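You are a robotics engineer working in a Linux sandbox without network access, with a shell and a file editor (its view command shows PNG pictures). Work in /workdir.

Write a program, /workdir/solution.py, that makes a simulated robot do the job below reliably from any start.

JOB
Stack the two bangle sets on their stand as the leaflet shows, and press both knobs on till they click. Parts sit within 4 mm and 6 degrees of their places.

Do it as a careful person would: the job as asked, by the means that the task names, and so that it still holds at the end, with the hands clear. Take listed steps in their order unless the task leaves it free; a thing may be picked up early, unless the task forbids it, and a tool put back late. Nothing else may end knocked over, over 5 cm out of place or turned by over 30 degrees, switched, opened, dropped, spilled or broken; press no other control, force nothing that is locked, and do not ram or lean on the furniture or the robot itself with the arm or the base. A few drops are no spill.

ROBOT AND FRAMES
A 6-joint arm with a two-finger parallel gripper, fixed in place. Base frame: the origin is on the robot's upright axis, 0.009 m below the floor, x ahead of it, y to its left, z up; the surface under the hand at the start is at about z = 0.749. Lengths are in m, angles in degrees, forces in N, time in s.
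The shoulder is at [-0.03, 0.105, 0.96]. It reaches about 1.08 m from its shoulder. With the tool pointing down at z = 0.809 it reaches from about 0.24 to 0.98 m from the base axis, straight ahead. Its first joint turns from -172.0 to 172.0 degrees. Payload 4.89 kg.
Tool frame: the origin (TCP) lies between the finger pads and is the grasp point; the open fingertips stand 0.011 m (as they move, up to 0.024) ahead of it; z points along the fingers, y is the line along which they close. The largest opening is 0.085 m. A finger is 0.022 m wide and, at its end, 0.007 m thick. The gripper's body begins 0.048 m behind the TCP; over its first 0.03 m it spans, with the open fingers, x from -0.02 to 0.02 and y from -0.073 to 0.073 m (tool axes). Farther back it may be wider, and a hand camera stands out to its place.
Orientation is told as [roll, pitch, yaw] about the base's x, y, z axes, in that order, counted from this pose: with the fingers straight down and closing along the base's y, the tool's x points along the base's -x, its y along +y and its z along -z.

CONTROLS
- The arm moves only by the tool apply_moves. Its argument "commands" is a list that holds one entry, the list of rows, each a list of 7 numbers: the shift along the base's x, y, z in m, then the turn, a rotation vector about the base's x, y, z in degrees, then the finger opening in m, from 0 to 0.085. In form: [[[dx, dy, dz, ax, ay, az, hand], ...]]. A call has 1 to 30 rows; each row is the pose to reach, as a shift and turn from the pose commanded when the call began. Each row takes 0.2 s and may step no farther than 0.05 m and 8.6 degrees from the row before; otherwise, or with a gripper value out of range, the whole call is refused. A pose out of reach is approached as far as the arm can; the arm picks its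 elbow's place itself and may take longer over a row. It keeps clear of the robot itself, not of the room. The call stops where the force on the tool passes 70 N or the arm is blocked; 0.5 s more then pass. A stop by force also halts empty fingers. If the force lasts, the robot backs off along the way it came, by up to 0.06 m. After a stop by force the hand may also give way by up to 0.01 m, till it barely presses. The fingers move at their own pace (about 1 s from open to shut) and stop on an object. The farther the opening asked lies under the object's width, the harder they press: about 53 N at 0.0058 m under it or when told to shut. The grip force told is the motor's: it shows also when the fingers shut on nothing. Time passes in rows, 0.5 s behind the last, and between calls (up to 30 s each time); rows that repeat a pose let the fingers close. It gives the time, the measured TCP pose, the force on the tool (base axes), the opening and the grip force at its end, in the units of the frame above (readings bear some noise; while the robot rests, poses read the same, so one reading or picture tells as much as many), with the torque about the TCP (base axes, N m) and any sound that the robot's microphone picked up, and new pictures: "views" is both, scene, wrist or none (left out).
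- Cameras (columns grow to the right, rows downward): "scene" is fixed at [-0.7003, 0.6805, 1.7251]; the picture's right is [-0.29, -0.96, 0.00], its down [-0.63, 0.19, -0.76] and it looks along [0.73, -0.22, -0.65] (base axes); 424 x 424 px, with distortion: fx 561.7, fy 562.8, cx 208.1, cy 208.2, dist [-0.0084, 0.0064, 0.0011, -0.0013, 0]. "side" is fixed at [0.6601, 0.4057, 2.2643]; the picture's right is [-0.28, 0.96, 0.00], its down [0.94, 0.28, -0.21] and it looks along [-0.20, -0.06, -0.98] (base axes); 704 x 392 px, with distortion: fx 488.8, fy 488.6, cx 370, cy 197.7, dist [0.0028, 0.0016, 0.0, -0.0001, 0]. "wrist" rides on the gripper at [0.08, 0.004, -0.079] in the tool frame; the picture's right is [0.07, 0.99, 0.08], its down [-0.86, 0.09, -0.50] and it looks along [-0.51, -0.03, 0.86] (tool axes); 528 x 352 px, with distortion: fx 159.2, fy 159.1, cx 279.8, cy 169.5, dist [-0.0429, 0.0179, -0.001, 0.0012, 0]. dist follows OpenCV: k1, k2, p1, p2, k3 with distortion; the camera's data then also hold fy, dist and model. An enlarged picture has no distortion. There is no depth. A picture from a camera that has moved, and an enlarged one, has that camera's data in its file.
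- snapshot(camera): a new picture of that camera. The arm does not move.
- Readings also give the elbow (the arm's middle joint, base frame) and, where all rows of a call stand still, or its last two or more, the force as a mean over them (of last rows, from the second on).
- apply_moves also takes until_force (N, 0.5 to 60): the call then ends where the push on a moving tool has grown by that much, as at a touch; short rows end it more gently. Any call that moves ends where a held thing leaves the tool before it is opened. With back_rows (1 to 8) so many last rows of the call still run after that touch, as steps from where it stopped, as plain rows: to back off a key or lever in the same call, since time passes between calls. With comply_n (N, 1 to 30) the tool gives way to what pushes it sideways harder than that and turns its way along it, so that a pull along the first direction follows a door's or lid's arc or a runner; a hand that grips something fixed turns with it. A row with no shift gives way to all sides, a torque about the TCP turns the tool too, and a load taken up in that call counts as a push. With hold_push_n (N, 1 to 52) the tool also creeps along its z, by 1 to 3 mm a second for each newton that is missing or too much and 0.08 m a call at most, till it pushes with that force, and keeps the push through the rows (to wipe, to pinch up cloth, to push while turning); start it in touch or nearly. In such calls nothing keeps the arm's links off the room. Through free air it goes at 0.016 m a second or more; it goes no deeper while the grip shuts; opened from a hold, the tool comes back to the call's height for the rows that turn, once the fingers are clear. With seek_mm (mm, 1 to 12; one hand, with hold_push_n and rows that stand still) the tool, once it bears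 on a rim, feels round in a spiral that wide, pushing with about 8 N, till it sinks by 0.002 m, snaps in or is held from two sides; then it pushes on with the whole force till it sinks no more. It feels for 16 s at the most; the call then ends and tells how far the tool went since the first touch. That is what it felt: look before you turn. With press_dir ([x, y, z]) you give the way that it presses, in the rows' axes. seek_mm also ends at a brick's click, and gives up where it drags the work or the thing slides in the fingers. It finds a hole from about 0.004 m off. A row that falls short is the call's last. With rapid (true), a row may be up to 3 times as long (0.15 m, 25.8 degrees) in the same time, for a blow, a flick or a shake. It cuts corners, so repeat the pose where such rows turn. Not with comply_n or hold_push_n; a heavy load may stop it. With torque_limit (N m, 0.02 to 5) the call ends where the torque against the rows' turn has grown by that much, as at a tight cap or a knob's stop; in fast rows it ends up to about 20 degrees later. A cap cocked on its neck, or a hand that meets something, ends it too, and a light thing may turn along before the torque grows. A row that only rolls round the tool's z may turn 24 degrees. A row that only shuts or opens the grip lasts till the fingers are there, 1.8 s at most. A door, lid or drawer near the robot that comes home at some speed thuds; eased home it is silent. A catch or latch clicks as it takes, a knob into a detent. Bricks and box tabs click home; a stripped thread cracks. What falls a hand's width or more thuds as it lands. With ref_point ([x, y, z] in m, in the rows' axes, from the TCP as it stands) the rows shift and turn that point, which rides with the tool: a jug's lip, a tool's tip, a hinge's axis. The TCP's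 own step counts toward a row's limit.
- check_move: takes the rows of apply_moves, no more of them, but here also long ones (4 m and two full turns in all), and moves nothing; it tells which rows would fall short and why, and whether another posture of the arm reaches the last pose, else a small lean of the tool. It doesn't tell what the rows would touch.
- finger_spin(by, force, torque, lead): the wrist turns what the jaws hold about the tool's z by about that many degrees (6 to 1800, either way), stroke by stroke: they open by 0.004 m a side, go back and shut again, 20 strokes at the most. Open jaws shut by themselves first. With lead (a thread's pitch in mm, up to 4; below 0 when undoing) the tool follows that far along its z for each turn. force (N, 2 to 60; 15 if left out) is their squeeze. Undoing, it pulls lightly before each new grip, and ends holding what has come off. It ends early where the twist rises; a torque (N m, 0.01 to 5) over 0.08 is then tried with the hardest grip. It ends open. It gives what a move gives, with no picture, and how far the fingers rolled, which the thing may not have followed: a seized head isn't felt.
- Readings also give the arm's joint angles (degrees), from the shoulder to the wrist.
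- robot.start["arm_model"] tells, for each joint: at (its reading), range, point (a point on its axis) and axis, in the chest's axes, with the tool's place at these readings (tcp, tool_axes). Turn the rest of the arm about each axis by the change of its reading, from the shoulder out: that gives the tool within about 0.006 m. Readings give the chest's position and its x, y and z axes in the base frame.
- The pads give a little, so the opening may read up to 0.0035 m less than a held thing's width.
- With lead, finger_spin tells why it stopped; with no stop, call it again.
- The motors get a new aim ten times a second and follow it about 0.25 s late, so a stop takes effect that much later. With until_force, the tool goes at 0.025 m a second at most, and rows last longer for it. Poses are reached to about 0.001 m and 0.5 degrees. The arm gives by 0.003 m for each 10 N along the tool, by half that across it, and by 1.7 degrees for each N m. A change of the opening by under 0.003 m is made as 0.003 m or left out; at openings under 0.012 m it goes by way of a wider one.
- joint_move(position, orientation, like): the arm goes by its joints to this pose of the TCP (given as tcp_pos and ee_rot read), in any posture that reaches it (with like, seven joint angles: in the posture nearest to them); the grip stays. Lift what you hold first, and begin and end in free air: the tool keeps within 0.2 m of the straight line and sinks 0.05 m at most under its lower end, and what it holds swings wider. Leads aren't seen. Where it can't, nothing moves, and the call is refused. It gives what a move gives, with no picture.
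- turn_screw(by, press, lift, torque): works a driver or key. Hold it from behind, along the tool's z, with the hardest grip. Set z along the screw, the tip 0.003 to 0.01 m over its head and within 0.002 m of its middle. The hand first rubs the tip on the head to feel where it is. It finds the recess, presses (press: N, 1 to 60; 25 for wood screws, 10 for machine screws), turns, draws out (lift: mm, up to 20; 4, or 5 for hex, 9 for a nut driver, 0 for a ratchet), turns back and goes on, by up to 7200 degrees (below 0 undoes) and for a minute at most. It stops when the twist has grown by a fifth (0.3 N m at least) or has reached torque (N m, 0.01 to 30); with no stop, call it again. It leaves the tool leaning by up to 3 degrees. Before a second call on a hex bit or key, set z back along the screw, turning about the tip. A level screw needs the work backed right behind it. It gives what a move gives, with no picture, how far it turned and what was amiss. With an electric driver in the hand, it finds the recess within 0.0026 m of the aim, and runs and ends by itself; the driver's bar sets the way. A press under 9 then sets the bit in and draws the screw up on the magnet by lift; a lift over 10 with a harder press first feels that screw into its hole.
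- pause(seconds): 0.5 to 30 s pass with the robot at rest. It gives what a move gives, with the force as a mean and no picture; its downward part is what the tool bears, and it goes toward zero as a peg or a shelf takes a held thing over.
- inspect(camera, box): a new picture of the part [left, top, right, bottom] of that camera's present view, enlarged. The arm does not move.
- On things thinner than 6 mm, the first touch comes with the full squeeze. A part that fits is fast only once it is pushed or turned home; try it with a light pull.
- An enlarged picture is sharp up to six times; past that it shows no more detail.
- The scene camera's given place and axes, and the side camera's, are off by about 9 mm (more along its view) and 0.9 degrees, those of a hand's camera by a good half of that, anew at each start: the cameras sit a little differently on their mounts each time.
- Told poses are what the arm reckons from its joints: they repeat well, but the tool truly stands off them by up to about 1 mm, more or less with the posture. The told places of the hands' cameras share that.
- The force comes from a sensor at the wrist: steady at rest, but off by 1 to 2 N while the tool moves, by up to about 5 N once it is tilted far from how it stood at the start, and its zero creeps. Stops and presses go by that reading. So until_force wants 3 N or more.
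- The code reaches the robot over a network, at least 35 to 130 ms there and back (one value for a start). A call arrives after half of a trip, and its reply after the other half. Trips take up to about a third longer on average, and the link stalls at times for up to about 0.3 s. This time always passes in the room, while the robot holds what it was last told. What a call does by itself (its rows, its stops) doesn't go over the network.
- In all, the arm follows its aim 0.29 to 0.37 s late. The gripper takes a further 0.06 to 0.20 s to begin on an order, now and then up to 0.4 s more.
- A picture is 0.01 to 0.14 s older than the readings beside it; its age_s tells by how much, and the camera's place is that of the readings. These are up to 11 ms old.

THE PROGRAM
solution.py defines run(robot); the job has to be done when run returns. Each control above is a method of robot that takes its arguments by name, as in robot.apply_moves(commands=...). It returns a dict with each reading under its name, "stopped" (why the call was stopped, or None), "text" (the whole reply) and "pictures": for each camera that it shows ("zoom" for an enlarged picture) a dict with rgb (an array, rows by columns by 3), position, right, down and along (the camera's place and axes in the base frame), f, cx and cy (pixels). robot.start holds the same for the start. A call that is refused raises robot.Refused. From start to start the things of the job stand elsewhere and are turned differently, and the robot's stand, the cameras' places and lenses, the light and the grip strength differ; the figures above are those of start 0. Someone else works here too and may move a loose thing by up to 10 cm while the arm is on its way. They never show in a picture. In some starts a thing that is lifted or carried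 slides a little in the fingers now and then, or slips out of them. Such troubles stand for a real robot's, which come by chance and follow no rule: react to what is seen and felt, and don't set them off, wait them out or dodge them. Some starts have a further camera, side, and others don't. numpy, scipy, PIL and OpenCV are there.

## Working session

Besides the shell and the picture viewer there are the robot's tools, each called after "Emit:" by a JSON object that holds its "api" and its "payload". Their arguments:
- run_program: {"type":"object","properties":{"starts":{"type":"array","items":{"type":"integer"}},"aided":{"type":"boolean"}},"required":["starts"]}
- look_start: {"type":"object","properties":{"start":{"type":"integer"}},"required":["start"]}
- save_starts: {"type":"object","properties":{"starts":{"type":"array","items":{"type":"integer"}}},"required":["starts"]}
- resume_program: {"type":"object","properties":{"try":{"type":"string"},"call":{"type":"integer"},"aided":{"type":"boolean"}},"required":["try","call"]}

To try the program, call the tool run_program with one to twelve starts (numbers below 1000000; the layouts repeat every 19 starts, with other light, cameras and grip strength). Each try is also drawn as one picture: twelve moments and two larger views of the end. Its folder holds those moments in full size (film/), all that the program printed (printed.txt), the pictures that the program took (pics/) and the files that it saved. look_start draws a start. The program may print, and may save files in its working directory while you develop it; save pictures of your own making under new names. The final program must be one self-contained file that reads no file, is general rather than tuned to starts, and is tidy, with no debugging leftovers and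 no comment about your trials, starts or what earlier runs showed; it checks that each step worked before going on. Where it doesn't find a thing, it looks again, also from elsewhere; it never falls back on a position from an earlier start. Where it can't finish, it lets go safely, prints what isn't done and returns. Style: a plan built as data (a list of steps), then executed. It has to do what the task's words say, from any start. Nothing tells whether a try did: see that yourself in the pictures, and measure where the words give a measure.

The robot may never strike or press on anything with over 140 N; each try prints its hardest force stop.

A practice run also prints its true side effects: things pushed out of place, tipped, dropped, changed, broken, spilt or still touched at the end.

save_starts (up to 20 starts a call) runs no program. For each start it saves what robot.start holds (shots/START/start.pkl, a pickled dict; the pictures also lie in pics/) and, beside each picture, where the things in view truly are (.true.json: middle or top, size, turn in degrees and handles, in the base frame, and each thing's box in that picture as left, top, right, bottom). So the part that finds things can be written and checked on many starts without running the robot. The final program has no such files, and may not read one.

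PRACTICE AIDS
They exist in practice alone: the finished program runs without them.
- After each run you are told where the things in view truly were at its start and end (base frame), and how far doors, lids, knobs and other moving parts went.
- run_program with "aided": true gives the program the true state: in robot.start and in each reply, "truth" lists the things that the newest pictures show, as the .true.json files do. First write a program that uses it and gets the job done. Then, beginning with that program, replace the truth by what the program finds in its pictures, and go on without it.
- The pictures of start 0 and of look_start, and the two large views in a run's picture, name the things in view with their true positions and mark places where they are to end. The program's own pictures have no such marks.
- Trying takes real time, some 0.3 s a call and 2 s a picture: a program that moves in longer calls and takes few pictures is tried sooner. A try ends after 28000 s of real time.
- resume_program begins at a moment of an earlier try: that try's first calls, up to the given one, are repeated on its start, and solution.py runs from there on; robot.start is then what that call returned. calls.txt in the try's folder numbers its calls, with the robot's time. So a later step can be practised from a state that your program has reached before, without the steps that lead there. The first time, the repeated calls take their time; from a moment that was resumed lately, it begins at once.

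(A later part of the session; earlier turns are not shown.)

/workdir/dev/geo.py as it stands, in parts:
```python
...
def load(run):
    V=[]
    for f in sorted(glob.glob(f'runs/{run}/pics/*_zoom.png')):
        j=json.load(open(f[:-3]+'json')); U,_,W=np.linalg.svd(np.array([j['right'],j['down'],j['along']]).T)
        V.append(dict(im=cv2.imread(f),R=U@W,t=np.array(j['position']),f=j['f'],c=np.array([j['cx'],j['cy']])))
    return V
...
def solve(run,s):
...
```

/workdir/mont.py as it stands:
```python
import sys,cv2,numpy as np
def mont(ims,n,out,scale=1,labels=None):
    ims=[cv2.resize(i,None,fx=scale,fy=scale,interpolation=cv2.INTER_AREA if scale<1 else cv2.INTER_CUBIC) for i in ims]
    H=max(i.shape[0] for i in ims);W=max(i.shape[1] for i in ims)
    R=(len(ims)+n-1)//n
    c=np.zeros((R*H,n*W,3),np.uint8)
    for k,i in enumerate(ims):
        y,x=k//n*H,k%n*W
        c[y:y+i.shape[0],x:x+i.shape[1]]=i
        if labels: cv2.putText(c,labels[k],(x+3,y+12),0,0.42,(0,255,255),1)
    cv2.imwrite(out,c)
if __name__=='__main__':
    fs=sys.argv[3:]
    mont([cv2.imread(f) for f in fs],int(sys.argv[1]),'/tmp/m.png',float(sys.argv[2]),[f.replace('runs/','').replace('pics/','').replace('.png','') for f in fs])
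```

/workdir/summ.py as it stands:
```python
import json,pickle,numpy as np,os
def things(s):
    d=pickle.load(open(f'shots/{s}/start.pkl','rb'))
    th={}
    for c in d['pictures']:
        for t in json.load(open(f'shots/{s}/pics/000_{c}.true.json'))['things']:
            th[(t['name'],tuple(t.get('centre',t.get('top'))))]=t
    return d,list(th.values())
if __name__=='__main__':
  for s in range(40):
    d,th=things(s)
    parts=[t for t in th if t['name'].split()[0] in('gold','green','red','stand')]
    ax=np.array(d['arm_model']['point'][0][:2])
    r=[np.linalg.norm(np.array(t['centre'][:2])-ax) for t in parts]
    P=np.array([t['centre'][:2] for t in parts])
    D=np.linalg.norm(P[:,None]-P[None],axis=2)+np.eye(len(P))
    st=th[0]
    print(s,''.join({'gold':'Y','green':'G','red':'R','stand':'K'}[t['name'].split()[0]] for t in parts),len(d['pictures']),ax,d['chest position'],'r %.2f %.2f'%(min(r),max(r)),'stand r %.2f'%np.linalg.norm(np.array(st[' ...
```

Emit:
{"api": "run_program", "payload": {"starts": [0,1,2,3,4,5,6,7,8,9], "aided": true}}

```text
start 0: the program ran to its end; ended at 49 s after 40 calls; force stops 0; side effects: none; picture: runs/007_start0/film.png
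truly, at the start (base frame, m): bangle stand middle [0.246, 0.369, 0.801], turned 37.0 degrees; gold bangle middle [0.542, 0.351, 0.756], turned 38.0 degrees; gold bangle middle [0.483, 0.437, 0.756], turned -144.0 degrees; green bangle middle [0.345, 0.286, 0.755], turned 171.0 degrees; green bangle middle [0.101, 0.474, 0.755], turned -167.0 degrees; red bangle middle [0.616, 0.121, 0.755], turned -89.0 degrees; red bangle middle [0.1, 0.639, 0.755], turned -9.0 degrees; green bangle middle [0.281, 0.533, 0.755], turned 161.0 degrees; green bangle middle [0.588, -0.064, 0.755], turned 167.0 degrees; gold bangle middle [0.322, 0.101, 0.756], turned 44.0 degrees; gold bangle middle [0.511, 0.156, 0.756], turned 169.0 degrees; stand knob middle [0.423, 0.352, 0.765], turned -146.0 degrees; stand knob middle [0.828, 0.129, 0.765], turned -180.0 degrees; purple bangle middle [0.338, 0.661, 0.755], turned 142.0 degrees; leaflet middle [0.673, 0.591, 0.878], turned -55.0 degrees
truly, at the end (base frame, m): bangle stand middle [0.246, 0.369, 0.801], turned 37.0 degrees; gold bangle middle [0.542, 0.351, 0.756], turned 38.0 degrees; gold bangle middle [0.483, 0.437, 0.756], turned -144.0 degrees; green bangle middle [0.345, 0.286, 0.755], turned 171.0 degrees; green bangle middle [0.101, 0.474, 0.755], turned -167.0 degrees; red bangle middle [0.616, 0.121, 0.755], turned -89.0 degrees; red bangle middle [0.1, 0.639, 0.755], turned -9.0 degrees; green bangle middle [0.281, 0.533, 0.755], turned 161.0 degrees; green bangle middle [0.588, -0.064, 0.755], turned 167.0 degrees; gold bangle middle [0.322, 0.101, 0.756], turned 44.0 degrees; gold bangle middle [0.511, 0.156, 0.756], turned 169.0 degrees; stand knob middle [0.423, 0.352, 0.765], turned -146.0 degrees; stand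 knob middle [0.828, 0.129, 0.765], turned -180.0 degrees; purple bangle middle [0.338, 0.661, 0.755], turned 142.0 degrees

start 1: the program ran to its end; ended at 47 s after 40 calls; force stops 0; side effects: none; picture: runs/007_start1/film.png
truly, at the start (base frame, m): bangle stand middle [0.49, 0.378, 0.8], turned 25.0 degrees; gold bangle middle [0.298, 0.532, 0.756], turned 61.0 degrees; gold bangle middle [0.473, 0.55, 0.756], turned 163.0 degrees; green bangle middle [0.216, 0.461, 0.754], turned 42.0 degrees; green bangle middle [0.432, 0.184, 0.754], turned 140.0 degrees; red bangle middle [0.356, 0.453, 0.754], turned -21.0 degrees; red bangle middle [0.335, 0.211, 0.754], turned -91.0 degrees; green bangle middle [0.282, 0.784, 0.754], turned 177.0 degrees; green bangle middle [0.222, 0.621, 0.754], turned 38.0 degrees; gold bangle middle [0.721, 0.235, 0.756], turned 114.0 degrees; gold bangle middle [0.6, 0.24, 0.756], turned 108.0 degrees; stand knob middle [0.433, 0.622, 0.765], turned -128.0 degrees; stand knob middle [0.529, 0.018, 0.765], turned 73.0 degrees
truly, at the end (base frame, m): bangle stand middle [0.49, 0.378, 0.8], turned 25.0 degrees; gold bangle middle [0.298, 0.532, 0.756], turned 61.0 degrees; gold bangle middle [0.473, 0.55, 0.756], turned 163.0 degrees; green bangle middle [0.216, 0.461, 0.754], turned 42.0 degrees; green bangle middle [0.432, 0.184, 0.754], turned 140.0 degrees; red bangle middle [0.356, 0.453, 0.754], turned -21.0 degrees; red bangle middle [0.335, 0.211, 0.754], turned -91.0 degrees; green bangle middle [0.282, 0.784, 0.754], turned 177.0 degrees; green bangle middle [0.222, 0.621, 0.754], turned 38.0 degrees; gold bangle middle [0.721, 0.235, 0.756], turned 114.0 degrees; gold bangle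 middle [0.6, 0.24, 0.756], turned 108.0 degrees; stand knob middle [0.433, 0.622, 0.765], turned -128.0 degrees; stand knob middle [0.529, 0.018, 0.765], turned 73.0 degrees; blue bangle middle [0.664, 0.403, 0.754], turned 103.0 degrees; leaflet middle [0.692, 0.607, 0.873], turned -48.0 degrees

start 2: the program ran to its end; ended at 45 s after 39 calls; force stops 0; side effects: none; picture: runs/007_start2/film.png
truly, at the start (base frame, m): bangle stand middle [0.371, 0.417, 0.803], turned -36.0 degrees; gold bangle middle [0.431, 0.554, 0.754], turned -68.0 degrees; gold bangle middle [0.478, 0.223, 0.754], turned 77.0 degrees; green bangle middle [0.528, 0.506, 0.753], turned -151.0 degrees; green bangle middle [0.176, 0.753, 0.753], turned 5.0 degrees; red bangle middle [0.092, 0.655, 0.753], turned 111.0 degrees; red bangle middle [0.321, 0.304, 0.753], turned 177.0 degrees; green bangle middle [0.345, 0.196, 0.753], turned -113.0 degrees; green bangle middle [0.295, 0.577, 0.753], turned 132.0 degrees; gold bangle middle [0.692, 0.118, 0.754], turned -88.0 degrees; gold bangle middle [0.015, 0.428, 0.754], turned 85.0 degrees; stand knob middle [0.166, 0.442, 0.764], turned -50.0 degrees; stand knob middle [0.531, 0.332, 0.764], turned -135.0 degrees
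truly, at the end (base frame, m): bangle stand middle [0.371, 0.417, 0.803], turned -36.0 degrees; gold bangle middle [0.431, 0.554, 0.754], turned -68.0 degrees; gold bangle middle [0.478, 0.223, 0.754], turned 77.0 degrees; green bangle middle [0.528, 0.506, 0.753], turned -151.0 degrees; green bangle middle [0.176, 0.753, 0.753], turned 5.0 degrees; red bangle middle [0.092, 0.655, 0.753], turned 111.0 degrees; red bangle middle [0.321, 0.304, 0.753], turned 177.0 degrees; green bangle middle [0.345, 0.196, 0.753], turned -113.0 degrees; green bangle middle [0.295, 0.577, 0.753], turned 132.0 degrees; gold bangle middle [0.692, 0.118, 0.754], turned -88.0 degrees; gold bangle middle [0.015, 0.428, 0.754], turned 85.0 degrees; stand knob middle [0.166, 0.442, 0.764], turned -50.0 degrees; stand knob middle [0.531, 0.332, 0.764], turned -135.0 degrees; blue bangle middle [0.649, 0.408, 0.753], turned 180.0 degrees; purple bangle middle [0.35, 0.726, 0.753], turned 108.0 degrees; leaflet middle [0.747, 0.577, 0.877], turned -61.0 degrees

start 3: the program ran to its end; ended at 46 s after 39 calls; force stops 0; side effects: none; picture: runs/007_start3/film.png
truly, at the start (base frame, m): bangle stand middle [0.514, -0.275, 0.803], turned -20.0 degrees; gold bangle middle [0.639, -0.096, 0.755], turned -124.0 degrees; gold bangle middle [0.749, -0.082, 0.755], turned -67.0 degrees; green bangle middle [0.451, -0.081, 0.753], turned -142.0 degrees; green bangle middle [0.509, 0.136, 0.753], turned -175.0 degrees; red bangle middle [0.441, -0.647, 0.753], turned -170.0 degrees; red bangle middle [0.936, 0.037, 0.753], turned -152.0 degrees; green bangle middle [0.744, -0.382, 0.753], turned -14.0 degrees; green bangle middle [0.761, 0.101, 0.753], turned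 -140.0 degrees; gold bangle middle [0.499, -0.46, 0.755], turned -83.0 degrees; gold bangle middle [0.6, -0.584, 0.755], turned 114.0 degrees; stand knob middle [0.65, 0.258, 0.764], turned 6.0 degrees; stand knob middle [0.727, -0.573, 0.764], turned -40.0 degrees
truly, at the end (base frame, m): bangle stand middle [0.514, -0.275, 0.803], turned -20.0 degrees; gold bangle middle [0.639, -0.096, 0.755], turned -124.0 degrees; gold bangle middle [0.749, -0.082, 0.755], turned -67.0 degrees; green bangle middle [0.451, -0.081, 0.753], turned -142.0 degrees; green bangle middle [0.509, 0.136, 0.753], turned -175.0 degrees; red bangle middle [0.441, -0.647, 0.753], turned -170.0 degrees; red bangle middle [0.936, 0.037, 0.753], turned -152.0 degrees; green bangle middle [0.744, -0.382, 0.753], turned -14.0 degrees; green bangle middle [0.761, 0.101, 0.753], turned -140.0 degrees; gold bangle middle [0.499, -0.46, 0.755], turned -83.0 degrees; gold bangle middle [0.6, -0.584, 0.755], turned 114.0 degrees; stand knob middle [0.65, 0.258, 0.764], turned 6.0 degrees; stand knob middle [0.727, -0.573, 0.764], turned -40.0 degrees; blue bangle middle [0.766, -0.48, 0.753], turned 29.0 degrees

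start 4: the program ran to its end; ended at 49 s after 41 calls; force stops 0; side effects: none; picture: runs/007_start4/film.png
truly, at the start (base frame, m): bangle stand middle [0.29, 0.556, 0.798], turned 29.0 degrees; gold bangle middle [0.019, 0.573, 0.752], turned 4.0 degrees; gold bangle middle [0.591, 0.152, 0.752], turned -121.0 degrees; green bangle middle [0.091, 0.672, 0.751], turned 149.0 degrees; green bangle middle [0.363, 0.187, 0.751], turned -175.0 degrees; red bangle middle [0.259, 0.284, 0.751], turned -19.0 degrees; red bangle middle [0.461, 0.356, 0.751], turned -127.0 degrees; green bangle middle [-0.08, 0.657, 0.751], turned 114.0 degrees; green bangle middle [0.174, 0.613, 0.751], turned 136.0 degrees; gold bangle middle [0.066, 0.451, 0.752], turned -49.0 degrees; gold bangle middle [0.489, 0.496, 0.752], turned -40.0 degrees; stand knob middle [0.077, 0.843, 0.762], turned -115.0 degrees; stand knob middle [0.689, 0.273, 0.762], turned 155.0 degrees
truly, at the end (base frame, m): bangle stand middle [0.29, 0.556, 0.798], turned 29.0 degrees; gold bangle middle [0.019, 0.573, 0.752], turned 4.0 degrees; gold bangle middle [0.591, 0.152, 0.752], turned -121.0 degrees; green bangle middle [0.091, 0.672, 0.751], turned 149.0 degrees; green bangle middle [0.363, 0.187, 0.751], turned -175.0 degrees; red bangle middle [0.259, 0.284, 0.751], turned -19.0 degrees; red bangle middle [0.461, 0.356, 0.751], turned -127.0 degrees; green bangle middle [-0.08, 0.657, 0.751], turned 114.0 degrees; green bangle middle [0.174, 0.613, 0.751], turned 136.0 degrees; gold bangle middle [0.066, 0.451, 0.752], turned -49.0 degrees; gold bangle middle [0.489, 0.496, 0.752], turned -40.0 degrees; stand knob middle [0.077, 0.843, 0.762], turned -115.0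 degrees; stand knob middle [0.689, 0.273, 0.762], turned 155.0 degrees; leaflet middle [0.449, 0.799, 0.887], turned -42.0 degrees; purple bangle middle [0.183, 0.739, 0.751], turned 115.0 degrees; blue bangle middle [0.535, 0.422, 0.751], turned 122.0 degrees
goal [ -0.2287   0.3452   1.12   129.9019  10.    ] {'stopped': None, 't': 16.0, 'tcp_pos': [-0.1622, 0.376, 1.1204], 'ee_rot': [-0.1, 10.1, 120.2], 'wrist_force': [0.8, -0.6, 0.7], 'moment': [0.12, 0.12, -0.01], 'opening': 0.0852, 'grasp_force': 0.1, 'out of reach, approached as far as the arm can': "row 5 (row 5: the arm would meet the robot's body; short by 0.035 m and 5.0 degrees)"}

start 5: the program ran to its end; ended at 51 s after 41 calls; force stops 0; side effects: none; picture: runs/007_start5/film.png
truly, at the start (base frame, m): bangle stand middle [0.396, 0.486, 0.8], turned -23.0 degrees; gold bangle middle [0.237, 0.602, 0.753], turned -108.0 degrees; gold bangle middle [0.45, 0.279, 0.753], turned -79.0 degrees; green bangle middle [0.36, 0.699, 0.752], turned 48.0 degrees; green bangle middle [0.146, 0.461, 0.752], turned -115.0 degrees; red bangle middle [0.034, 0.585, 0.752], turned 91.0 degrees; red bangle middle [0.529, 0.37, 0.752], turned -132.0 degrees; green bangle middle [0.487, 0.637, 0.752], turned -131.0 degrees; green bangle middle [0.323, 0.393, 0.752], turned 68.0 degrees; gold bangle middle [0.764, 0.357, 0.753], turned 92.0 degrees; gold bangle middle [0.686, 0.259, 0.753], turned -163.0 degrees; stand knob middle [0.097, 0.898, 0.763], turned 97.0 degrees; stand knob middle [0.633, 0.347, 0.763], turned -35.0 degrees; purple bangle middle [0.226, 0.749, 0.752], turned 157.0 degrees; leaflet middle [0.566, 0.833, 0.872], turned -43.0 degrees
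truly, at the end (base frame, m): bangle stand middle [0.396, 0.486, 0.8], turned -23.0 degrees; gold bangle middle [0.237, 0.602, 0.753], turned -108.0 degrees; gold bangle middle [0.45, 0.279, 0.753], turned -79.0 degrees; green bangle middle [0.36, 0.699, 0.752], turned 48.0 degrees; green bangle middle [0.146, 0.461, 0.752], turned -115.0 degrees; red bangle middle [0.034, 0.585, 0.752], turned 91.0 degrees; red bangle middle [0.529, 0.37, 0.752], turned -132.0 degrees; green bangle middle [0.487, 0.637, 0.752], turned -131.0 degrees; green bangle middle [0.323, 0.393, 0.752], turned 68.0 degrees; gold bangle middle [0.764, 0.357, 0.753], turned 92.0 degrees; gold bangle middle [0.686, 0.259, 0.753], turned -163.0 degrees; stand knob middle [0.097, 0.898, 0.763], turned 97.0 degrees; stand knob middle [0.633, 0.347, 0.763], turned -35.0 degrees; blue bangle middle [0.669, 0.523, 0.752], turned 149.0 degrees; purple bangle middle [0.226, 0.749, 0.752], turned 157.0 degrees; leaflet middle [0.566, 0.833, 0.872], turned -43.0 degrees

start 6: the program ran to its end; ended at 49 s after 40 calls; force stops 0; side effects: none; picture: runs/007_start6/film.png
truly, at the start (base frame, m): bangle stand middle [0.57, 0.351, 0.795], turned -60.0 degrees; gold bangle middle [0.387, 0.496, 0.747], turned 126.0 degrees; gold bangle middle [0.722, 0.046, 0.747], turned -14.0 degrees; green bangle middle [0.642, 0.464, 0.746], turned 119.0 degrees; green bangle middle [0.33, 0.701, 0.746], turned -139.0 degrees; red bangle middle [0.733, 0.292, 0.746], turned -55.0 degrees; red bangle middle [0.488, 0.255, 0.746], turned 93.0 degrees; green bangle middle [0.613, 0.733, 0.746], turned 72.0 degrees; green bangle middle [0.787, 0.123, 0.746], turned -168.0 degrees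; gold bangle middle [0.495, 0.573, 0.747], turned 15.0 degrees; gold bangle middle [0.313, 0.585, 0.747], turned -83.0 degrees; stand knob middle [0.225, 0.457, 0.757], turned -9.0 degrees; stand knob middle [0.658, 0.138, 0.757], turned 157.0 degrees; spray bottle middle [0.508, 0.041, 0.874], turned 173.0 degrees
truly, at the end (base frame, m): bangle stand middle [0.57, 0.351, 0.795], turned -60.0 degrees; gold bangle middle [0.387, 0.496, 0.747], turned 126.0 degrees; gold bangle middle [0.722, 0.046, 0.747], turned -14.0 degrees; green bangle middle [0.642, 0.464, 0.746], turned 119.0 degrees; green bangle middle [0.33, 0.701, 0.746], turned -139.0 degrees; red bangle middle [0.733, 0.292, 0.746], turned -55.0 degrees; red bangle middle [0.488, 0.255, 0.746], turned 93.0 degrees; green bangle middle [0.613, 0.733, 0.746], turned 72.0 degrees; green bangle middle [0.787, 0.123, 0.746], turned -168.0 degrees; gold bangle middle [0.495, 0.573, 0.747], turned 15.0 degrees; gold bangle middle [0.313, 0.585, 0.747], turned -83.0 degrees; stand knob middle [0.225, 0.457, 0.757], turned -9.0 degrees; stand knob middle [0.658, 0.138, 0.757], turned 157.0 degrees; spray bottle middle [0.508, 0.041, 0.874], turned 173.0 degrees; blue bangle middle [0.844, 0.267, 0.746], turned -180.0 degrees; purple bangle middle [0.591, 0.606, 0.746], turned 177.0 degrees

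start 7: the program ran to its end; ended at 47 s after 40 calls; force stops 0; side effects: none; picture: runs/007_start7/film.png
truly, at the start (base frame, m): bangle stand middle [0.245, 0.403, 0.802], turned -110.0 degrees; gold bangle middle [0.285, 0.653, 0.755], turned 41.0 degrees; gold bangle middle [0.529, 0.293, 0.755], turned -35.0 degrees; green bangle middle [0.493, 0.377, 0.753], turned 19.0 degrees; green bangle middle [0.071, 0.435, 0.753], turned 174.0 degrees; red bangle middle [-0.063, 0.496, 0.753], turned -111.0 degrees; red bangle middle [0.388, 0.482, 0.753], turned -135.0 degrees; green bangle middle [0.402, 0.156, 0.753], turned -132.0 degrees; green bangle middle [0.311, 0.548, 0.753], turned -5.0 degrees; gold bangle middle [0.173, 0.622, 0.755], turned 18.0 degrees; gold bangle middle [0.065, 0.714, 0.755], turned 93.0 degrees; stand knob middle [-0.073, 0.685, 0.764], turned -61.0 degrees; stand knob middle [0.661, 0.258, 0.764], turned -109.0 degrees; blue bangle middle [0.57, 0.439, 0.753], turned 104.0 degrees; cotton bud pot middle [0.699, 0.451, 0.794], turned 146.0 degrees
truly, at the end (base frame, m): bangle stand middle [0.245, 0.403, 0.802], turned -110.0 degrees; gold bangle middle [0.285, 0.653, 0.755], turned 41.0 degrees; gold bangle middle [0.529, 0.293, 0.755], turned -35.0 degrees; green bangle middle [0.493, 0.377, 0.753], turned 19.0 degrees; green bangle middle [0.071, 0.435, 0.753], turned 174.0 degrees; red bangle middle [-0.063, 0.496, 0.753], turned -111.0 degrees; red bangle middle [0.388, 0.482, 0.753], turned -135.0 degrees; green bangle middle [0.402, 0.156, 0.753], turned -132.0 degrees; green bangle middle [0.311, 0.548, 0.753], turned -5.0 degrees; gold bangle middle [0.173, 0.622, 0.755], turned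 18.0 degrees; gold bangle middle [0.065, 0.714, 0.755], turned 93.0 degrees; stand knob middle [-0.073, 0.685, 0.764], turned -61.0 degrees; stand knob middle [0.661, 0.258, 0.764], turned -109.0 degrees; blue bangle middle [0.57, 0.439, 0.753], turned 104.0 degrees; purple bangle middle [0.222, 0.802, 0.753], turned 139.0 degrees
goal [ -0.22     0.3523   1.12   128.4831  10.    ] {'stopped': None, 't': 12.2, 'tcp_pos': [-0.1668, 0.3756, 1.1201], 'ee_rot': [-0.2, 9.8, 121.0], 'wrist_force': [-0.3, 0.7, -0.7], 'moment': [-0.12, -0.05, 0.02], 'opening': 0.0851, 'grasp_force': 0.1, 'out of reach, approached as far as the arm can': "row 5 (row 5: the arm would meet the robot's body; short by 0.019 m and 3.0 degrees)"}

start 8: the program ran to its end; ended at 49 s after 41 calls; force stops 0; side effects: none; picture: runs/007_start8/film.png
truly, at the start (base frame, m): bangle stand middle [0.555, 0.347, 0.796], turned -55.0 degrees; gold bangle middle [0.449, 0.504, 0.75], turned -166.0 degrees; gold bangle middle [0.492, 0.214, 0.75], turned -84.0 degrees; green bangle middle [0.335, 0.425, 0.748], turned -42.0 degrees; green bangle middle [0.41, 0.27, 0.748], turned 50.0 degrees; red bangle middle [0.662, 0.152, 0.748], turned 31.0 degrees; red bangle middle [0.908, 0.155, 0.748], turned -131.0 degrees; green bangle middle [0.649, -0.014, 0.748], turned -33.0 degrees; green bangle middle [0.613, 0.477, 0.748], turned 23.0 degrees; gold bangle middle [0.56, 0.544, 0.75], turned 151.0 degrees; gold bangle middle [0.709, 0.331, 0.75], turned 7.0 degrees; stand knob middle [0.404, 0.626, 0.759], turned -145.0 degrees; stand knob middle [0.421, 0.117, 0.759], turned -30.0 degrees; blue bangle middle [0.759, 0.222, 0.748], turned 77.0 degrees; toilet roll middle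 [0.916, -0.047, 0.791], turned -12.0 degrees
truly, at the end (base frame, m): bangle stand middle [0.555, 0.347, 0.796], turned -55.0 degrees; gold bangle middle [0.449, 0.504, 0.75], turned -166.0 degrees; gold bangle middle [0.492, 0.214, 0.75], turned -84.0 degrees; green bangle middle [0.335, 0.425, 0.748], turned -42.0 degrees; green bangle middle [0.41, 0.27, 0.748], turned 50.0 degrees; red bangle middle [0.662, 0.152, 0.748], turned 31.0 degrees; red bangle middle [0.908, 0.155, 0.748], turned -131.0 degrees; green bangle middle [0.649, -0.014, 0.748], turned -33.0 degrees; green bangle middle [0.613, 0.477, 0.748], turned 23.0 degrees; gold bangle middle [0.56, 0.544, 0.75], turned 151.0 degrees; gold bangle middle [0.709, 0.331, 0.75], turned 7.0 degrees; stand knob middle [0.404, 0.626, 0.759], turned -145.0 degrees; stand knob middle [0.421, 0.117, 0.759], turned -30.0 degrees; blue bangle middle [0.759, 0.222, 0.748], turned 77.0 degrees; purple bangle middle [0.57, 0.635, 0.748], turned 130.0 degrees; leaflet middle [0.792, 0.595, 0.869], turned -52.0 degrees

start 9: the program ran to its end; ended at 52 s after 41 calls; force stops 0; side effects: none; picture: runs/007_start9/film.png
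truly, at the start (base frame, m): bangle stand middle [0.287, 0.577, 0.798], turned -36.0 degrees; gold bangle middle [0.481, 0.608, 0.75], turned -151.0 degrees; gold bangle middle [0.294, 0.727, 0.75], turned -55.0 degrees; green bangle middle [0.035, 0.803, 0.749], turned -131.0 degrees; green bangle middle [0.577, 0.382, 0.749], turned -58.0 degrees; red bangle middle [0.727, 0.363, 0.749], turned 48.0 degrees; red bangle middle [0.309, 0.426, 0.749], turned -98.0 degrees; green bangle middle [0.54, 0.473, 0.749], turned -116.0 degrees; green bangle middle [0.181, 0.428, 0.749], turned -65.0 degrees; gold bangle middle [0.012, 0.611, 0.75], turned 87.0 degrees; gold bangle middle [0.132, 0.966, 0.75], turned -38.0 degrees; stand knob middle [-0.08, 0.687, 0.76], turned -42.0 degrees; stand knob middle [0.38, 0.66, 0.76], turned 164.0 degrees
truly, at the end (base frame, m): bangle stand middle [0.287, 0.577, 0.798], turned -36.0 degrees; gold bangle middle [0.481, 0.608, 0.75], turned -151.0 degrees; gold bangle middle [0.294, 0.727, 0.75], turned -55.0 degrees; green bangle middle [0.035, 0.803, 0.749], turned -131.0 degrees; green bangle middle [0.577, 0.382, 0.749], turned -58.0 degrees; red bangle middle [0.727, 0.363, 0.749], turned 48.0 degrees; red bangle middle [0.309, 0.426, 0.749], turned -98.0 degrees; green bangle middle [0.54, 0.473, 0.749], turned -116.0 degrees; green bangle middle [0.181, 0.428, 0.749], turned -65.0 degrees; gold bangle middle [0.012, 0.611, 0.75], turned 87.0 degrees; gold bangle middle [0.132, 0.966, 0.75], turned -38.0 degrees; stand knob middle [-0.08, 0.687, 0.76], turned -42.0 degrees; stand knob middle [0.38, 0.66, 0.76], turned 164.0 degrees; purple bangle middle [0.191, 0.853, 0.749], turned 140.0 degrees; blue bangle middle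 [0.558, 0.56, 0.749], turned -170.0 degrees; leaflet middle [0.521, 0.808, 0.868], turned -35.0 degrees
goal [ -0.2555   0.3209   1.12   134.5145  10.    ] {'stopped': None, 't': 15.9, 'tcp_pos': [-0.1569, 0.3771, 1.1199], 'ee_rot': [0.0, 10.1, 120.0], 'wrist_force': [0.1, -0.3, 1.2], 'moment': [0.09, 0.06, 0.0], 'opening': 0.0851, 'grasp_force': 0.0, 'out of reach, approached as far as the arm can': "row 4 (row 4: the arm would meet the robot's body; short by 0.036 m and 5.0 degrees)"}
```

```bash
cd /workdir; python3 - <<'E'
import pickle
from mont import mont
ims=[];lab=[]
for s in (6,9):
    D=pickle.load(open(f'runs/007_start{s}/data.pkl','rb'))
    for o in D: ims.append(o['pic']['rgb'][...,::-1]); lab.append(f"{s} {o['tag']} f{o['pic']['f']}")
mont(ims,6,'/tmp/m.png',0.55,lab)
E
```

```text
(no output)
```

View /tmp/m.png

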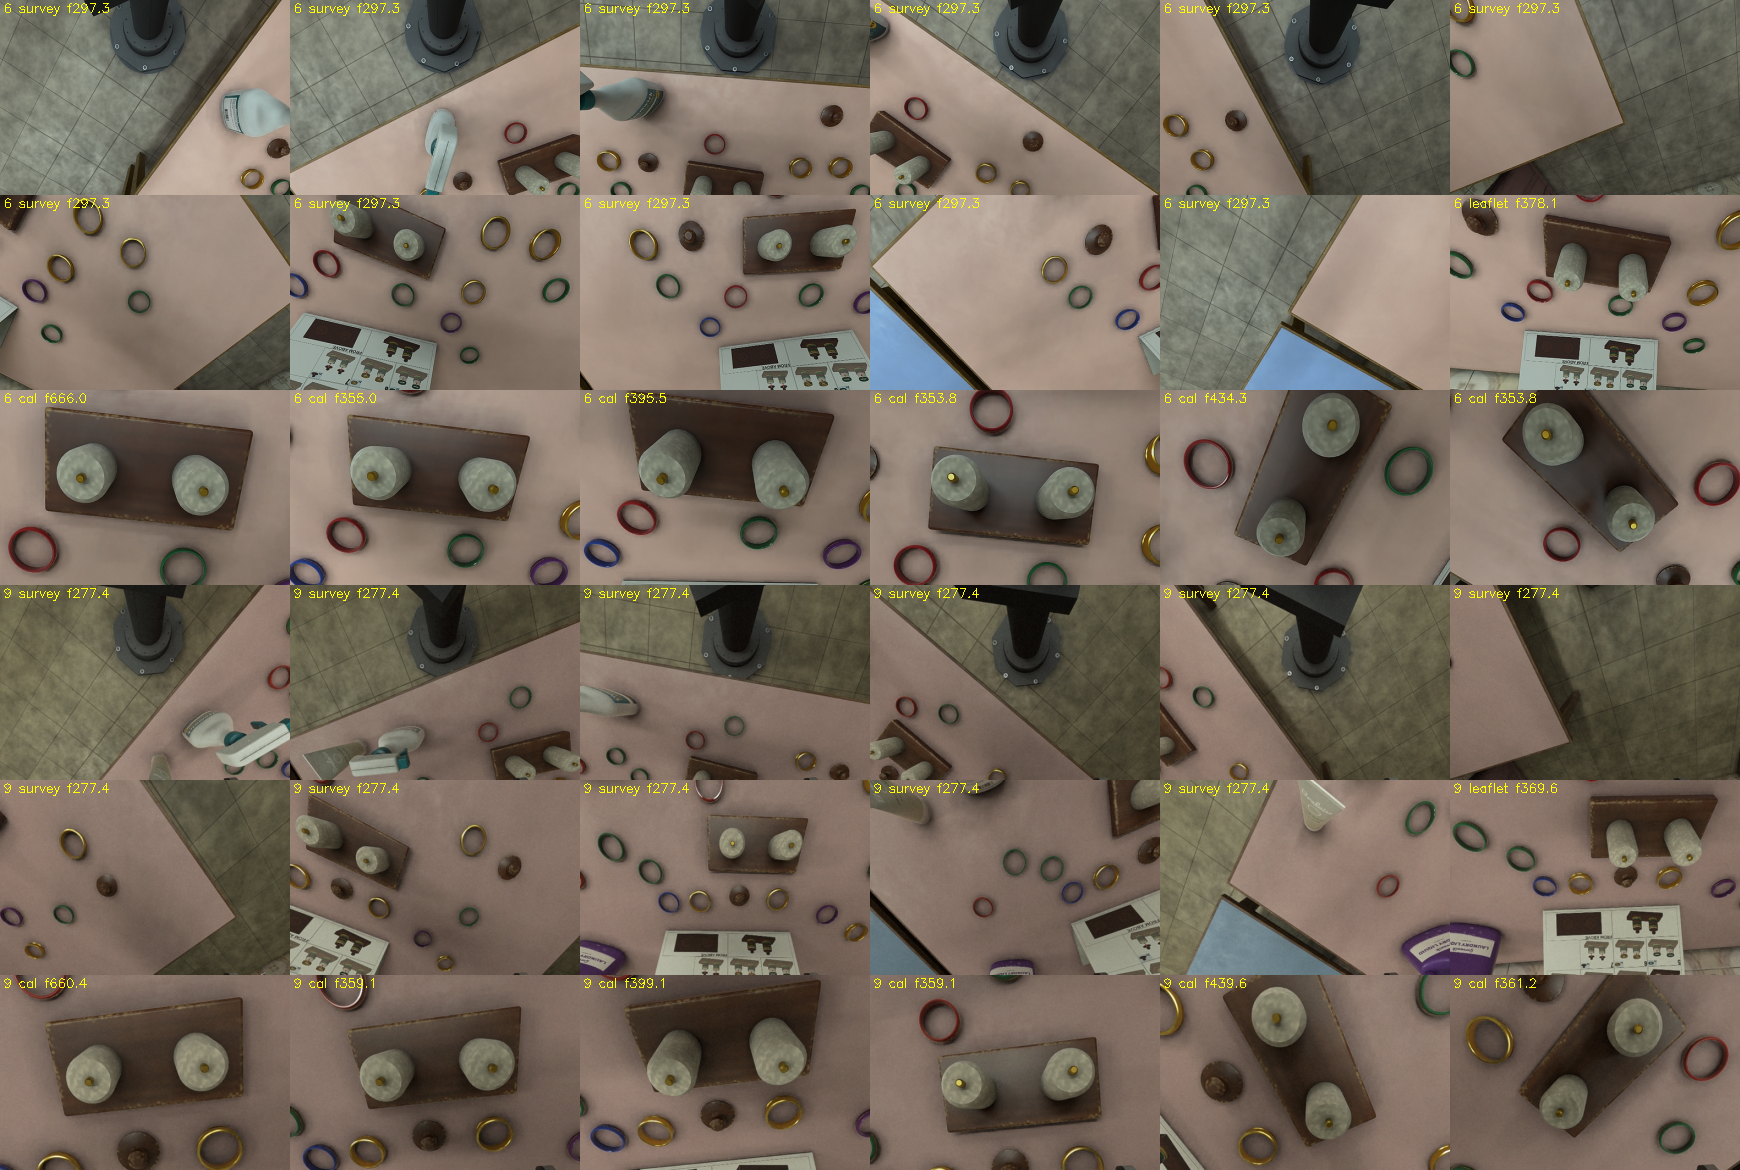

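```bash
cd /workdir; mkdir -p src; cat > src/00_head.py <<'E'
"""Stack two bangle sets on their stand as the leaflet shows, and press the knobs on.

The hand camera surveys the table, is calibrated on the stand's brass pins and reads the
leaflet.  The leaflet's layers become a list of steps; each step is done, checked, and
tried again if it did not work.  Lengths are in m and angles in degrees unless noted.
"""
import heapq
from collections import namedtuple
from dataclasses import dataclass, field
from functools import cached_property
from itertools import combinations

import cv2
import numpy as np
from scipy import ndimage
from scipy.optimize import least_squares
from scipy.spatial.transform import Rotation

UP = np.array([0.0, 0.0, 1.0])
ROUGH_TABLE_Z = 0.745       # only aims the first pictures; the height is then measured


class Trouble(Exception):
    """A step did not work out."""


def unit(v):
    return v / np.maximum(np.linalg.norm(v, axis=-1, keepdims=True), 1e-12)


def heading(degrees):
    a = np.radians(degrees)
    return np.array([np.cos(a), np.sin(a), 0.0])


def bearing(v):
    return np.degrees(np.arctan2(v[1], v[0]))


def wrap(degrees):
    return (degrees + 180.0) % 360.0 - 180.0


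def at_height(point, z):
    return np.array([point[0], point[1], z])


def apart(a, b):
    """Distance between two points as seen from above."""
    return float(np.hypot(a[0] - b[0], a[1] - b[1]))


def frame_about(axis):
    """The least rotation that takes the vertical to this axis."""
    hinge = np.cross(UP, axis) + [1e-12, 0.0, 0.0]
    return Rotation.from_rotvec(unit(hinge) * np.arccos(np.clip(axis[2], -1, 1))).as_matrix()


E
cat > src/20_view.py <<'E'
# ---------------------------------------------------------------- pictures

class View:
    """An undistorted picture and its camera.

    `mount` is the error of the told camera pose (shift, rotation vector; camera axes).
    All hand camera views share one such array, so calibrating it corrects them all.
    """

    def __init__(self, picture, mount):
        self.rgb = np.asarray(picture["rgb"])
        self.f = picture["f"]
        self.middle = np.array([picture["cx"], picture["cy"]]) - 0.5
        u, _, vt = np.linalg.svd(np.array([picture[k] for k in ("right", "down", "along")]).T)
        self.told_axes = u @ vt
        self.told_eye = np.array(picture["position"], float)
        self.mount = mount

    @property
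    def eye(self):
        return self.told_eye + self.told_axes @ self.mount[:3]

    @property
    def axes(self):
        return self.told_axes @ cv2.Rodrigues(self.mount[3:])[0]

    @cached_property
    def tones(self):
        """Log brightness, redness and blueness of each pixel; shade alters only the first."""
        r, g, b = cv2.split(np.log(cv2.GaussianBlur(self.rgb.astype(np.float32), (0, 0), 0.7) + 12))
        return cv2.merge([(r + g + b) / 3, r - g, b - g])

    def project(self, points):
        local = (np.asarray(points) - self.eye) @ self.axes
        return local[..., :2] / np.maximum(local[..., 2:], 1e-3) * self.f + self.middle

    def shows(self, pixels, margin=0):
        height, width = self.rgb.shape[:2]
        return np.all((pixels >= margin) & (pixels <= [width - 1 - margin, height - 1 - margin]), -1)

    def rays(self, pixels):
        flat = (np.asarray(pixels, float) - self.middle) / self.f
        return np.concatenate([flat, np.ones_like(flat[..., :1])], -1) @ self.axes.T

    def on_plane(self, pixels, z):
        rays = self.rays(pixels)
        return self.eye + rays * (z - self.eye[2]) / np.minimum(rays[..., 2:], -1e-3)

    def top_down(self, z, cell):
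        """A grid of points on the level z, and the pixel at which each of them shows."""
        height, width = self.rgb.shape[:2]
        corners = self.on_plane([[0, 0], [width, 0], [0, height], [width, height]], z)[:, :2]
        eye, span = self.eye[:2], 1.5 * abs(self.eye[2] - z)
        corners = np.clip(corners, eye - span, eye + span)
        xs, ys = (np.arange(a, b + 2 * cell, cell) for a, b in zip(corners.min(0), corners.max(0)))
        grid = np.stack(np.broadcast_arrays(xs[:, None], ys[None, :], z), -1)
        return grid, self.project(grid)


def sample(image, pixels):
    pixels = np.clip(pixels, -9, 9999).astype(np.float32)
    return cv2.remap(image, pixels[..., 0], pixels[..., 1], cv2.INTER_LINEAR,
                     borderMode=cv2.BORDER_REPLICATE)


def ring_mean(image, inner, outer):
    """Mean of the image over a ring (radii in pixels) round each pixel."""
    span = np.arange(-int(outer), int(outer) + 1)
    radius = np.hypot(span[:, None], span[None, :])
    kernel = ((radius >= inner) & (radius <= outer)).astype(np.float32)
    return cv2.filter2D(image, -1, kernel / kernel.sum(), borderType=cv2.BORDER_REPLICATE)


def peaks(score, spacing, least):
    """Indices of the local maxima over `least`, best first."""
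    found = np.argwhere((score >= ndimage.maximum_filter(score, int(spacing))) & (score > least))
    return sorted(map(tuple, found), key=lambda index: -score[index])


def edge_strength(view, pixels, normals, offsets):
    """How sharply the colour changes across an outline, at offsets along its normals."""
    along = pixels[:, None] + offsets[None, :, None] * normals[:, None]
    beside = (normals[:, ::-1] * [1, -1])[:, None]
    tones = sum(sample(view.tones, along + k * beside) for k in (-1.2, 0, 1.2)) / 3
    strength = np.linalg.norm(np.gradient(tones, offsets, axis=1) * [0.6, 1, 1], axis=2)
    return strength * view.shows(along, 1)


def fit_outline(views, model, guess, spread):
    """Fit the parameters of model(parameters) -> Body to the edges in these views.

    Searches within `spread` of the guess, coarse to fine.  Returns the parameters and the
    share of the visible outline that then lies on an edge.
    """
    x, spread = np.array(guess, float), np.array(spread, float)
    trials = np.random.default_rng(0).uniform(-1, 1, (150 * len(x) ** 2, len(x)))
    trials[0] = 0

    def linearised():
        """For each view: outline pixels, their normals, and their shift for each parameter."""
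        body, nudged = model(x), [model(x + d) for d in np.diag(spread * 0.01)]
        for view in views:
            marks = body.outline(view)
            pixels = view.project(body.points(marks))
            tangent = unit(view.project(body.points(marks, 0.01)) - pixels)
            normals = tangent[:, ::-1] * [1, -1]
            shift = [np.sum((view.project(b.points(marks)) - pixels) * normals, 1) for b in nudged]
            if len(pixels):
                yield view, pixels, normals, np.array(shift).T * 100

    for share in (1.0, 0.45, 0.2, 0.1):
        score, widest = np.zeros(len(trials)), 0.0
        for view, pixels, normals, shift in linearised():
            moved = trials @ shift.T * share
            reach = min(np.abs(moved).max(), 150.0)
            widest = max(widest, reach)
            offsets = np.arange(-reach - 2, reach + 2.5, 0.5)
            edges = np.tanh(edge_strength(view, pixels, normals, offsets) / 0.08)
            edges = ndimage.maximum_filter1d(edges, 1 + 2 * int(reach * len(x) / 20), axis=1)
            index = np.clip(np.rint((moved - offsets[0]) * 2).astype(int), 0, len(offsets) - 1)
            score += edges[np.arange(len(pixels)), index].sum(1)
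        x = x + trials[np.argmax(score)] * share * spread
        if widest < 5:
            break

    offsets, matched = np.arange(-3, 3.1, 0.25), 0.0
    for _ in range(3):
        shifts, misses, weights = [], [], []
        for view, pixels, normals, shift in linearised():
            edges = edge_strength(view, pixels, normals, offsets)
            crest = edges >= ndimage.maximum_filter1d(edges, 7, axis=1)
            best = np.argmax(crest * edges / (1 + offsets ** 2), 1)
            shifts.append(shift)
            misses.append(offsets[best])
            weights.append(np.clip(edges[np.arange(len(best)), best] / 0.025 - 0.6, 0, 1))
        if not shifts:
            break
        shift, miss, weight = map(np.concatenate, (shifts, misses, weights))
        matched = float(np.sum(weight * (np.abs(miss) < 1.6)) / max(len(miss), 24))
        weight = weight / (1 + miss ** 2)
        normal = shift.T @ (shift * weight[:, None]) + np.eye(len(x))
        x = x + np.linalg.solve(normal, shift.T @ (weight * miss)) * spread
    return x, matched


E
cat > src/10_parts.py <<'E'
# ---------------------------------------------------------------- the parts

# Each part is a solid of revolution.  Profiles are (radius, height) in mm at scale 1:
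# `solids` are convex pieces, `bore` is the hole.  The scale is measured on the stand.
Shape = namedtuple("Shape", "solids bore height")
WIDE_BANGLE = Shape([[(28.8, 0.3), (29.5, 1.6), (29.5, 14.4), (28.8, 15.7)]],
                    [(26.0, 0.6), (26.0, 14.8), (26.6, 15.8)], 0.016)
SLIM_BANGLE = Shape([[(28.2, 0.3), (29.0, 2.5), (29.5, 6.5), (29.0, 10.5), (28.2, 12.7)]],
                    [(26.0, 0.6), (26.0, 12.4)], 0.013)
SHAPES = {
    "gold": WIDE_BANGLE, "green": SLIM_BANGLE, "red": SLIM_BANGLE,
    "blue": SLIM_BANGLE, "purple": SLIM_BANGLE,
    "knob": Shape([[(28.0, 0.0), (28.5, 3.0)],
                   [(8.0, 15.0), (12.2, 22.0), (12.2, 30.0), (7.0, 35.0)]], [], 0.035),
    "pin": Shape([[(4.0, 0.0), (4.0, 8.5), (3.0, 10.0)]], [], 0.010),
}
PART_RADIUS = 0.0295
POST_SPACING = 0.110
POST_TOP = 0.100
PLATE_TOP = 0.024
PLATE_HALF = (0.110, 0.055)


@dataclass(eq=False)
class Body:
    """A part in space: `foot` is the middle of its underside."""
    kind: str
    foot: np.ndarray
    scale: float
    axis: np.ndarray = field(default_factory=UP.copy)
    hidden: object = None       # optional test (eye, points) -> which of them can't be seen

    @property
    def shape(self):
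        return SHAPES[self.kind]

    @property
    def height(self):
        return self.shape.height * self.scale

    @property
    def tilt(self):
        return float(np.degrees(np.arccos(np.clip(self.axis[2], -1, 1))))

    @cached_property
    def frame(self):
        return frame_about(self.axis)

    @cached_property
    def circles(self):
        return np.array(sum(self.shape.solids, []) + self.shape.bore) * self.scale / 1000

    def points(self, marks, turn=0.0):
        """Places of marks, given as (circle numbers, angles in radians)."""
        radius, z = self.circles[marks[0]].T
        local = np.c_[radius * np.cos(marks[1] + turn), radius * np.sin(marks[1] + turn), z]
        return self.foot + local @ self.frame.T

    def outline(self, view, count=56):
        """Marks along the silhouette of each piece and of the bore, as this view sees them."""
        eye = (view.eye - self.foot) @ self.frame
        angles = np.arange(count) * 2 * np.pi / count
        outward = np.c_[np.cos(angles), np.sin(angles)]
        swell = eye[2] / (eye[2] - self.circles[:, 1])
        centres, radii = np.outer(1 - swell, eye[:2]), self.circles[:, 0] * swell
        extent = outward @ centres.T + radii
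        numbers, turns, first = [], [], 0
        for solid in self.shape.solids:
            numbers.append(first + np.argmax(extent[:, first:first + len(solid)], 1))
            turns.append(angles)
            first += len(solid)
        if self.shape.bore:
            inner = first + np.argmin(extent[:, first:], 1)
            spots = centres[inner] + outward * radii[inner, None]
            off = np.linalg.norm(spots[:, None] - centres[first:], axis=2)
            through = np.all(off <= radii[first:] + 1e-4, 1)
            numbers.append(inner[through])
            turns.append(angles[through])
        marks = np.concatenate(numbers), np.concatenate(turns)
        points = self.points(marks)
        seen = view.shows(view.project(points), 2)
        if self.hidden:
            seen &= ~self.hidden(view.eye, points)
        return marks[0][seen], marks[1][seen]


E
cat > src/30_stand.py <<'E'
# ---------------------------------------------------------------- finding the stand

def find_pins(view, post_top, scale):
    """The brass pins in a view: yellow dots in the middle of an even, paler disc."""
    cell = 0.001 * scale
    grid, pixels = view.top_down(post_top + 0.005 * scale, cell)
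    tones = sample(view.tones, pixels)
    dot, disc = ring_mean(tones, 0, 3.5), ring_mean(tones, 10, 16)
    uneven = np.sqrt(np.maximum(ring_mean(tones ** 2, 10, 16) - disc ** 2, 0)) @ [0.5, 2, 2]
    score = (disc[..., 2] - dot[..., 2] - uneven) * view.shows(pixels, 8)
    pins = []
    for index in peaks(score, 30, 0.15)[:4]:
        def pin(xy):
            return Body("pin", at_height(xy, post_top), scale)
        xy, matched = fit_outline([view], pin, grid[index][:2], [0.0015, 0.0015])
        if matched > 0.6:
            pins.append(pin(xy))
    return pins


def find_pin_pair(view, post_top, scale, slack):
    """Feet of the two pins that stand a post spacing apart (within `slack`), or None."""
    for a, b in combinations(find_pins(view, post_top, scale), 2):
        if abs(apart(a.foot, b.foot) / (POST_SPACING * scale) - 1) < slack:
            return np.array([a.foot, b.foot])
    return None


def like_order(pair, known):
    """The pair of points, ordered so that it runs the same way as the known pair."""
    return pair if np.dot(pair[1] - pair[0], known[1] - known[0]) > 0 else pair[::-1]


def solve_mount(sightings, mount, middles):
    """Adjust `mount` so that all sightings (view, two pixels) agree on the pins' middles.

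    Returns those middles and each sighting's remaining error.
    """
    expected = np.array([0.005, 0.005, 0.012, 0.009, 0.009, 0.009])

    def unpack(x):
        mount[:] = x[:6]
        return np.c_[x[6:10].reshape(2, 2), [x[10], x[10]]]

    def errors(x):
        pins = unpack(x)
        return np.array([(view.project(pins) - pixels).ravel() / view.f
                         * np.linalg.norm(pins.mean(0) - view.eye) for view, pixels in sightings])

    def residuals(x):
        return np.r_[errors(x).ravel() / 0.0002, 0.5 * x[:6] / expected]

    first = np.r_[mount, middles[:, :2].ravel(), middles[0, 2]]
    best = least_squares(residuals, first, x_scale=0.001, loss="soft_l1").x
    return unpack(best), np.abs(errors(best)).max(1)


E
cat > dev/lib.py <<'E'
import glob,sys,pickle,json,time
sys.path.insert(0,'/workdir')
for _f in sorted(glob.glob('/workdir/src/*.py')): exec(compile(open(_f).read(),_f,'exec'))
from mont import mont
from summ import things
np.set_printoptions(precision=4,suppress=True,linewidth=170)
def loadpics(run,mount):
    V=[]
    for f in sorted(glob.glob(f'/workdir/runs/{run}/pics/*_zoom.png')):
        j=json.load(open(f[:-3]+'json')); j['rgb']=cv2.imread(f)[...,::-1].copy(); V.append(View(j,mount))
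    return V
def draw(view,bodies,k=2,crop=True):
    im=cv2.resize(view.rgb[...,::-1].copy(),None,fx=k,fy=k,interpolation=cv2.INTER_CUBIC); A=[]
    for b in bodies:
        for q in (view.project(b.points(b.outline(view)))+0.5)*k-0.5: cv2.circle(im,tuple(np.round(q).astype(int)),1,(255,255,0),-1); A.append(q)
    if crop and A:
        A=np.array(A); a=np.maximum(A.min(0)-25,0).astype(int); b=(A.max(0)+25).astype(int); im=im[a[1]:b[1],a[0]:b[0]]
    return im
def calib(D,st,verbose=False):
    mount=np.zeros(6); sc=st['size'][0]/0.22; a=heading(st['yaw'])
    known=at_height(st['centre'],0.85)+np.outer([-1,1],a)*0.055; S=[]
    for o in D:
        if o['tag']!='cal': continue
        v=View(o['pic'],mount); p=find_pin_pair(v,0.845,1,0.25)
        if p is None: print('no pair'); continue
        S.append((v,v.project(like_order(p,known)+UP*0.005)))
    P,err=solve_mount(S,mount,known); s=apart(*P)/0.11
    if verbose: print(len(S),mount[:3]*1e3,'err',err.max().round(5),'dxy',(P.mean(0)[:2]-st['centre'][:2])*1e3,'scale %.4f'%(s/sc),'dz %.1f'%((P[0,2]-0.105*s-st['foot_top_z'][0])*1e3))
    return mount,P,s,P[0,2]-0.105*s
E
cat > dev/t1.py <<'E'
from lib import *
for s in range(10):
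    D=pickle.load(open(f'runs/007_start{s}/data.pkl','rb')); d,T=things(s)
    t=time.time(); calib(D,T[0],True)
print(time.time()-t)
E
python3 dev/t1.py
```

```text
no pair
no pair
no pair
3 [-2.7149 -0.5995  0.2187] err 7e-05 dxy [-0.4337  0.0756] scale 1.0022 dz 1.1
6 [-3.9124  7.317   1.7249] err 0.0002 dxy [ 0.0211 -0.2754] scale 1.0036 dz 0.3
6 [-0.6688  2.9339  1.7979] err 0.00033 dxy [ 0.0291 -0.0148] scale 0.9967 dz 0.1
6 [2.0709 8.8187 8.9601] err 0.00032 dxy [ 0.791  -0.8548] scale 1.0015 dz -0.4
6 [ 2.268   4.1045 -4.3363] err 0.00027 dxy [-0.1655 -0.1061] scale 0.9975 dz 0.2
6 [3.7217 3.6743 5.7465] err 0.0004 dxy [-0.2641  0.482 ] scale 0.9979 dz 0.5
6 [ 0.8498 -2.0011 16.9056] err 0.00024 dxy [-0.6612 -0.1768] scale 0.9998 dz -0.4
no pair
no pair
no pair
no pair
no pair
1 [0. 0. 0.] err 0.0 dxy [ 2.8798 -3.4067] scale 0.9813 dz 1.9
no pair
5 [-1.6941 -5.6134  7.2622] err 0.00026 dxy [-0.3711  0.5383] scale 0.9966 dz 0.3
6 [ 1.3419 -1.0795  2.9693] err 0.0002 dxy [0.3687 0.2769] scale 0.9998 dz 1.1
0.3093881607055664
```

```bash
cd /workdir; cat > dev/t2.py <<'E'
from lib import *
ims=[]
for s in (0,7,8):
    D=pickle.load(open(f'runs/007_start{s}/data.pkl','rb'))
    for o in D:
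        if o['tag']!='cal': continue
        view=View(o['pic'],np.zeros(6))
        if find_pin_pair(view,0.845,1,0.25) is not None: continue
        grid, pixels = view.top_down(0.85, 0.001)
        tones = sample(view.tones, pixels)
        dot, disc = ring_mean(tones, 0, 3.5), ring_mean(tones, 10, 16)
        uneven = np.sqrt(np.maximum(ring_mean(tones ** 2, 10, 16) - disc ** 2, 0)) @ [0.5, 2, 2]
        score = (disc[..., 2] - dot[..., 2] - uneven) * view.shows(pixels, 8)
        B=[];o=[]
        for index in peaks(score,30,0.05)[:4]:
            pin=lambda xy:Body("pin", at_height(xy, 0.845), 1)
            xy, matched = fit_outline([view], pin, grid[index][:2], [0.0015, 0.0015]); B.append(pin(xy)); o.append('%.2f/%.2f/%.2f'%(score[index],uneven[index],matched))
        print(s,o); ims.append(draw(view,B,1,False))
mont(ims,3,'/tmp/m.png',0.9)
E
python3 dev/t2.py
```

```text
0 ['0.59/0.06/0.66', '0.56/0.08/0.59']
0 ['0.59/0.06/0.52', '0.56/0.09/0.43']
0 ['0.56/0.05/0.52', '0.54/0.08/0.95', '0.11/0.49/0.55']
7 ['1.06/0.05/0.48', '0.94/0.06/0.64']
7 ['1.05/0.05/0.61', '1.04/0.06/0.41']
7 ['1.05/0.05/0.39', '0.29/0.04/0.96', '0.18/0.99/0.42']
7 ['1.05/0.04/0.50', '0.92/0.05/1.00', '0.16/0.93/0.56']
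7 ['1.07/0.06/0.38', '0.86/0.06/0.61', '0.06/1.02/0.38']
8 ['1.03/0.04/0.54', '1.03/0.04/0.80', '0.08/0.83/0.58', '0.06/0.85/0.54']
```

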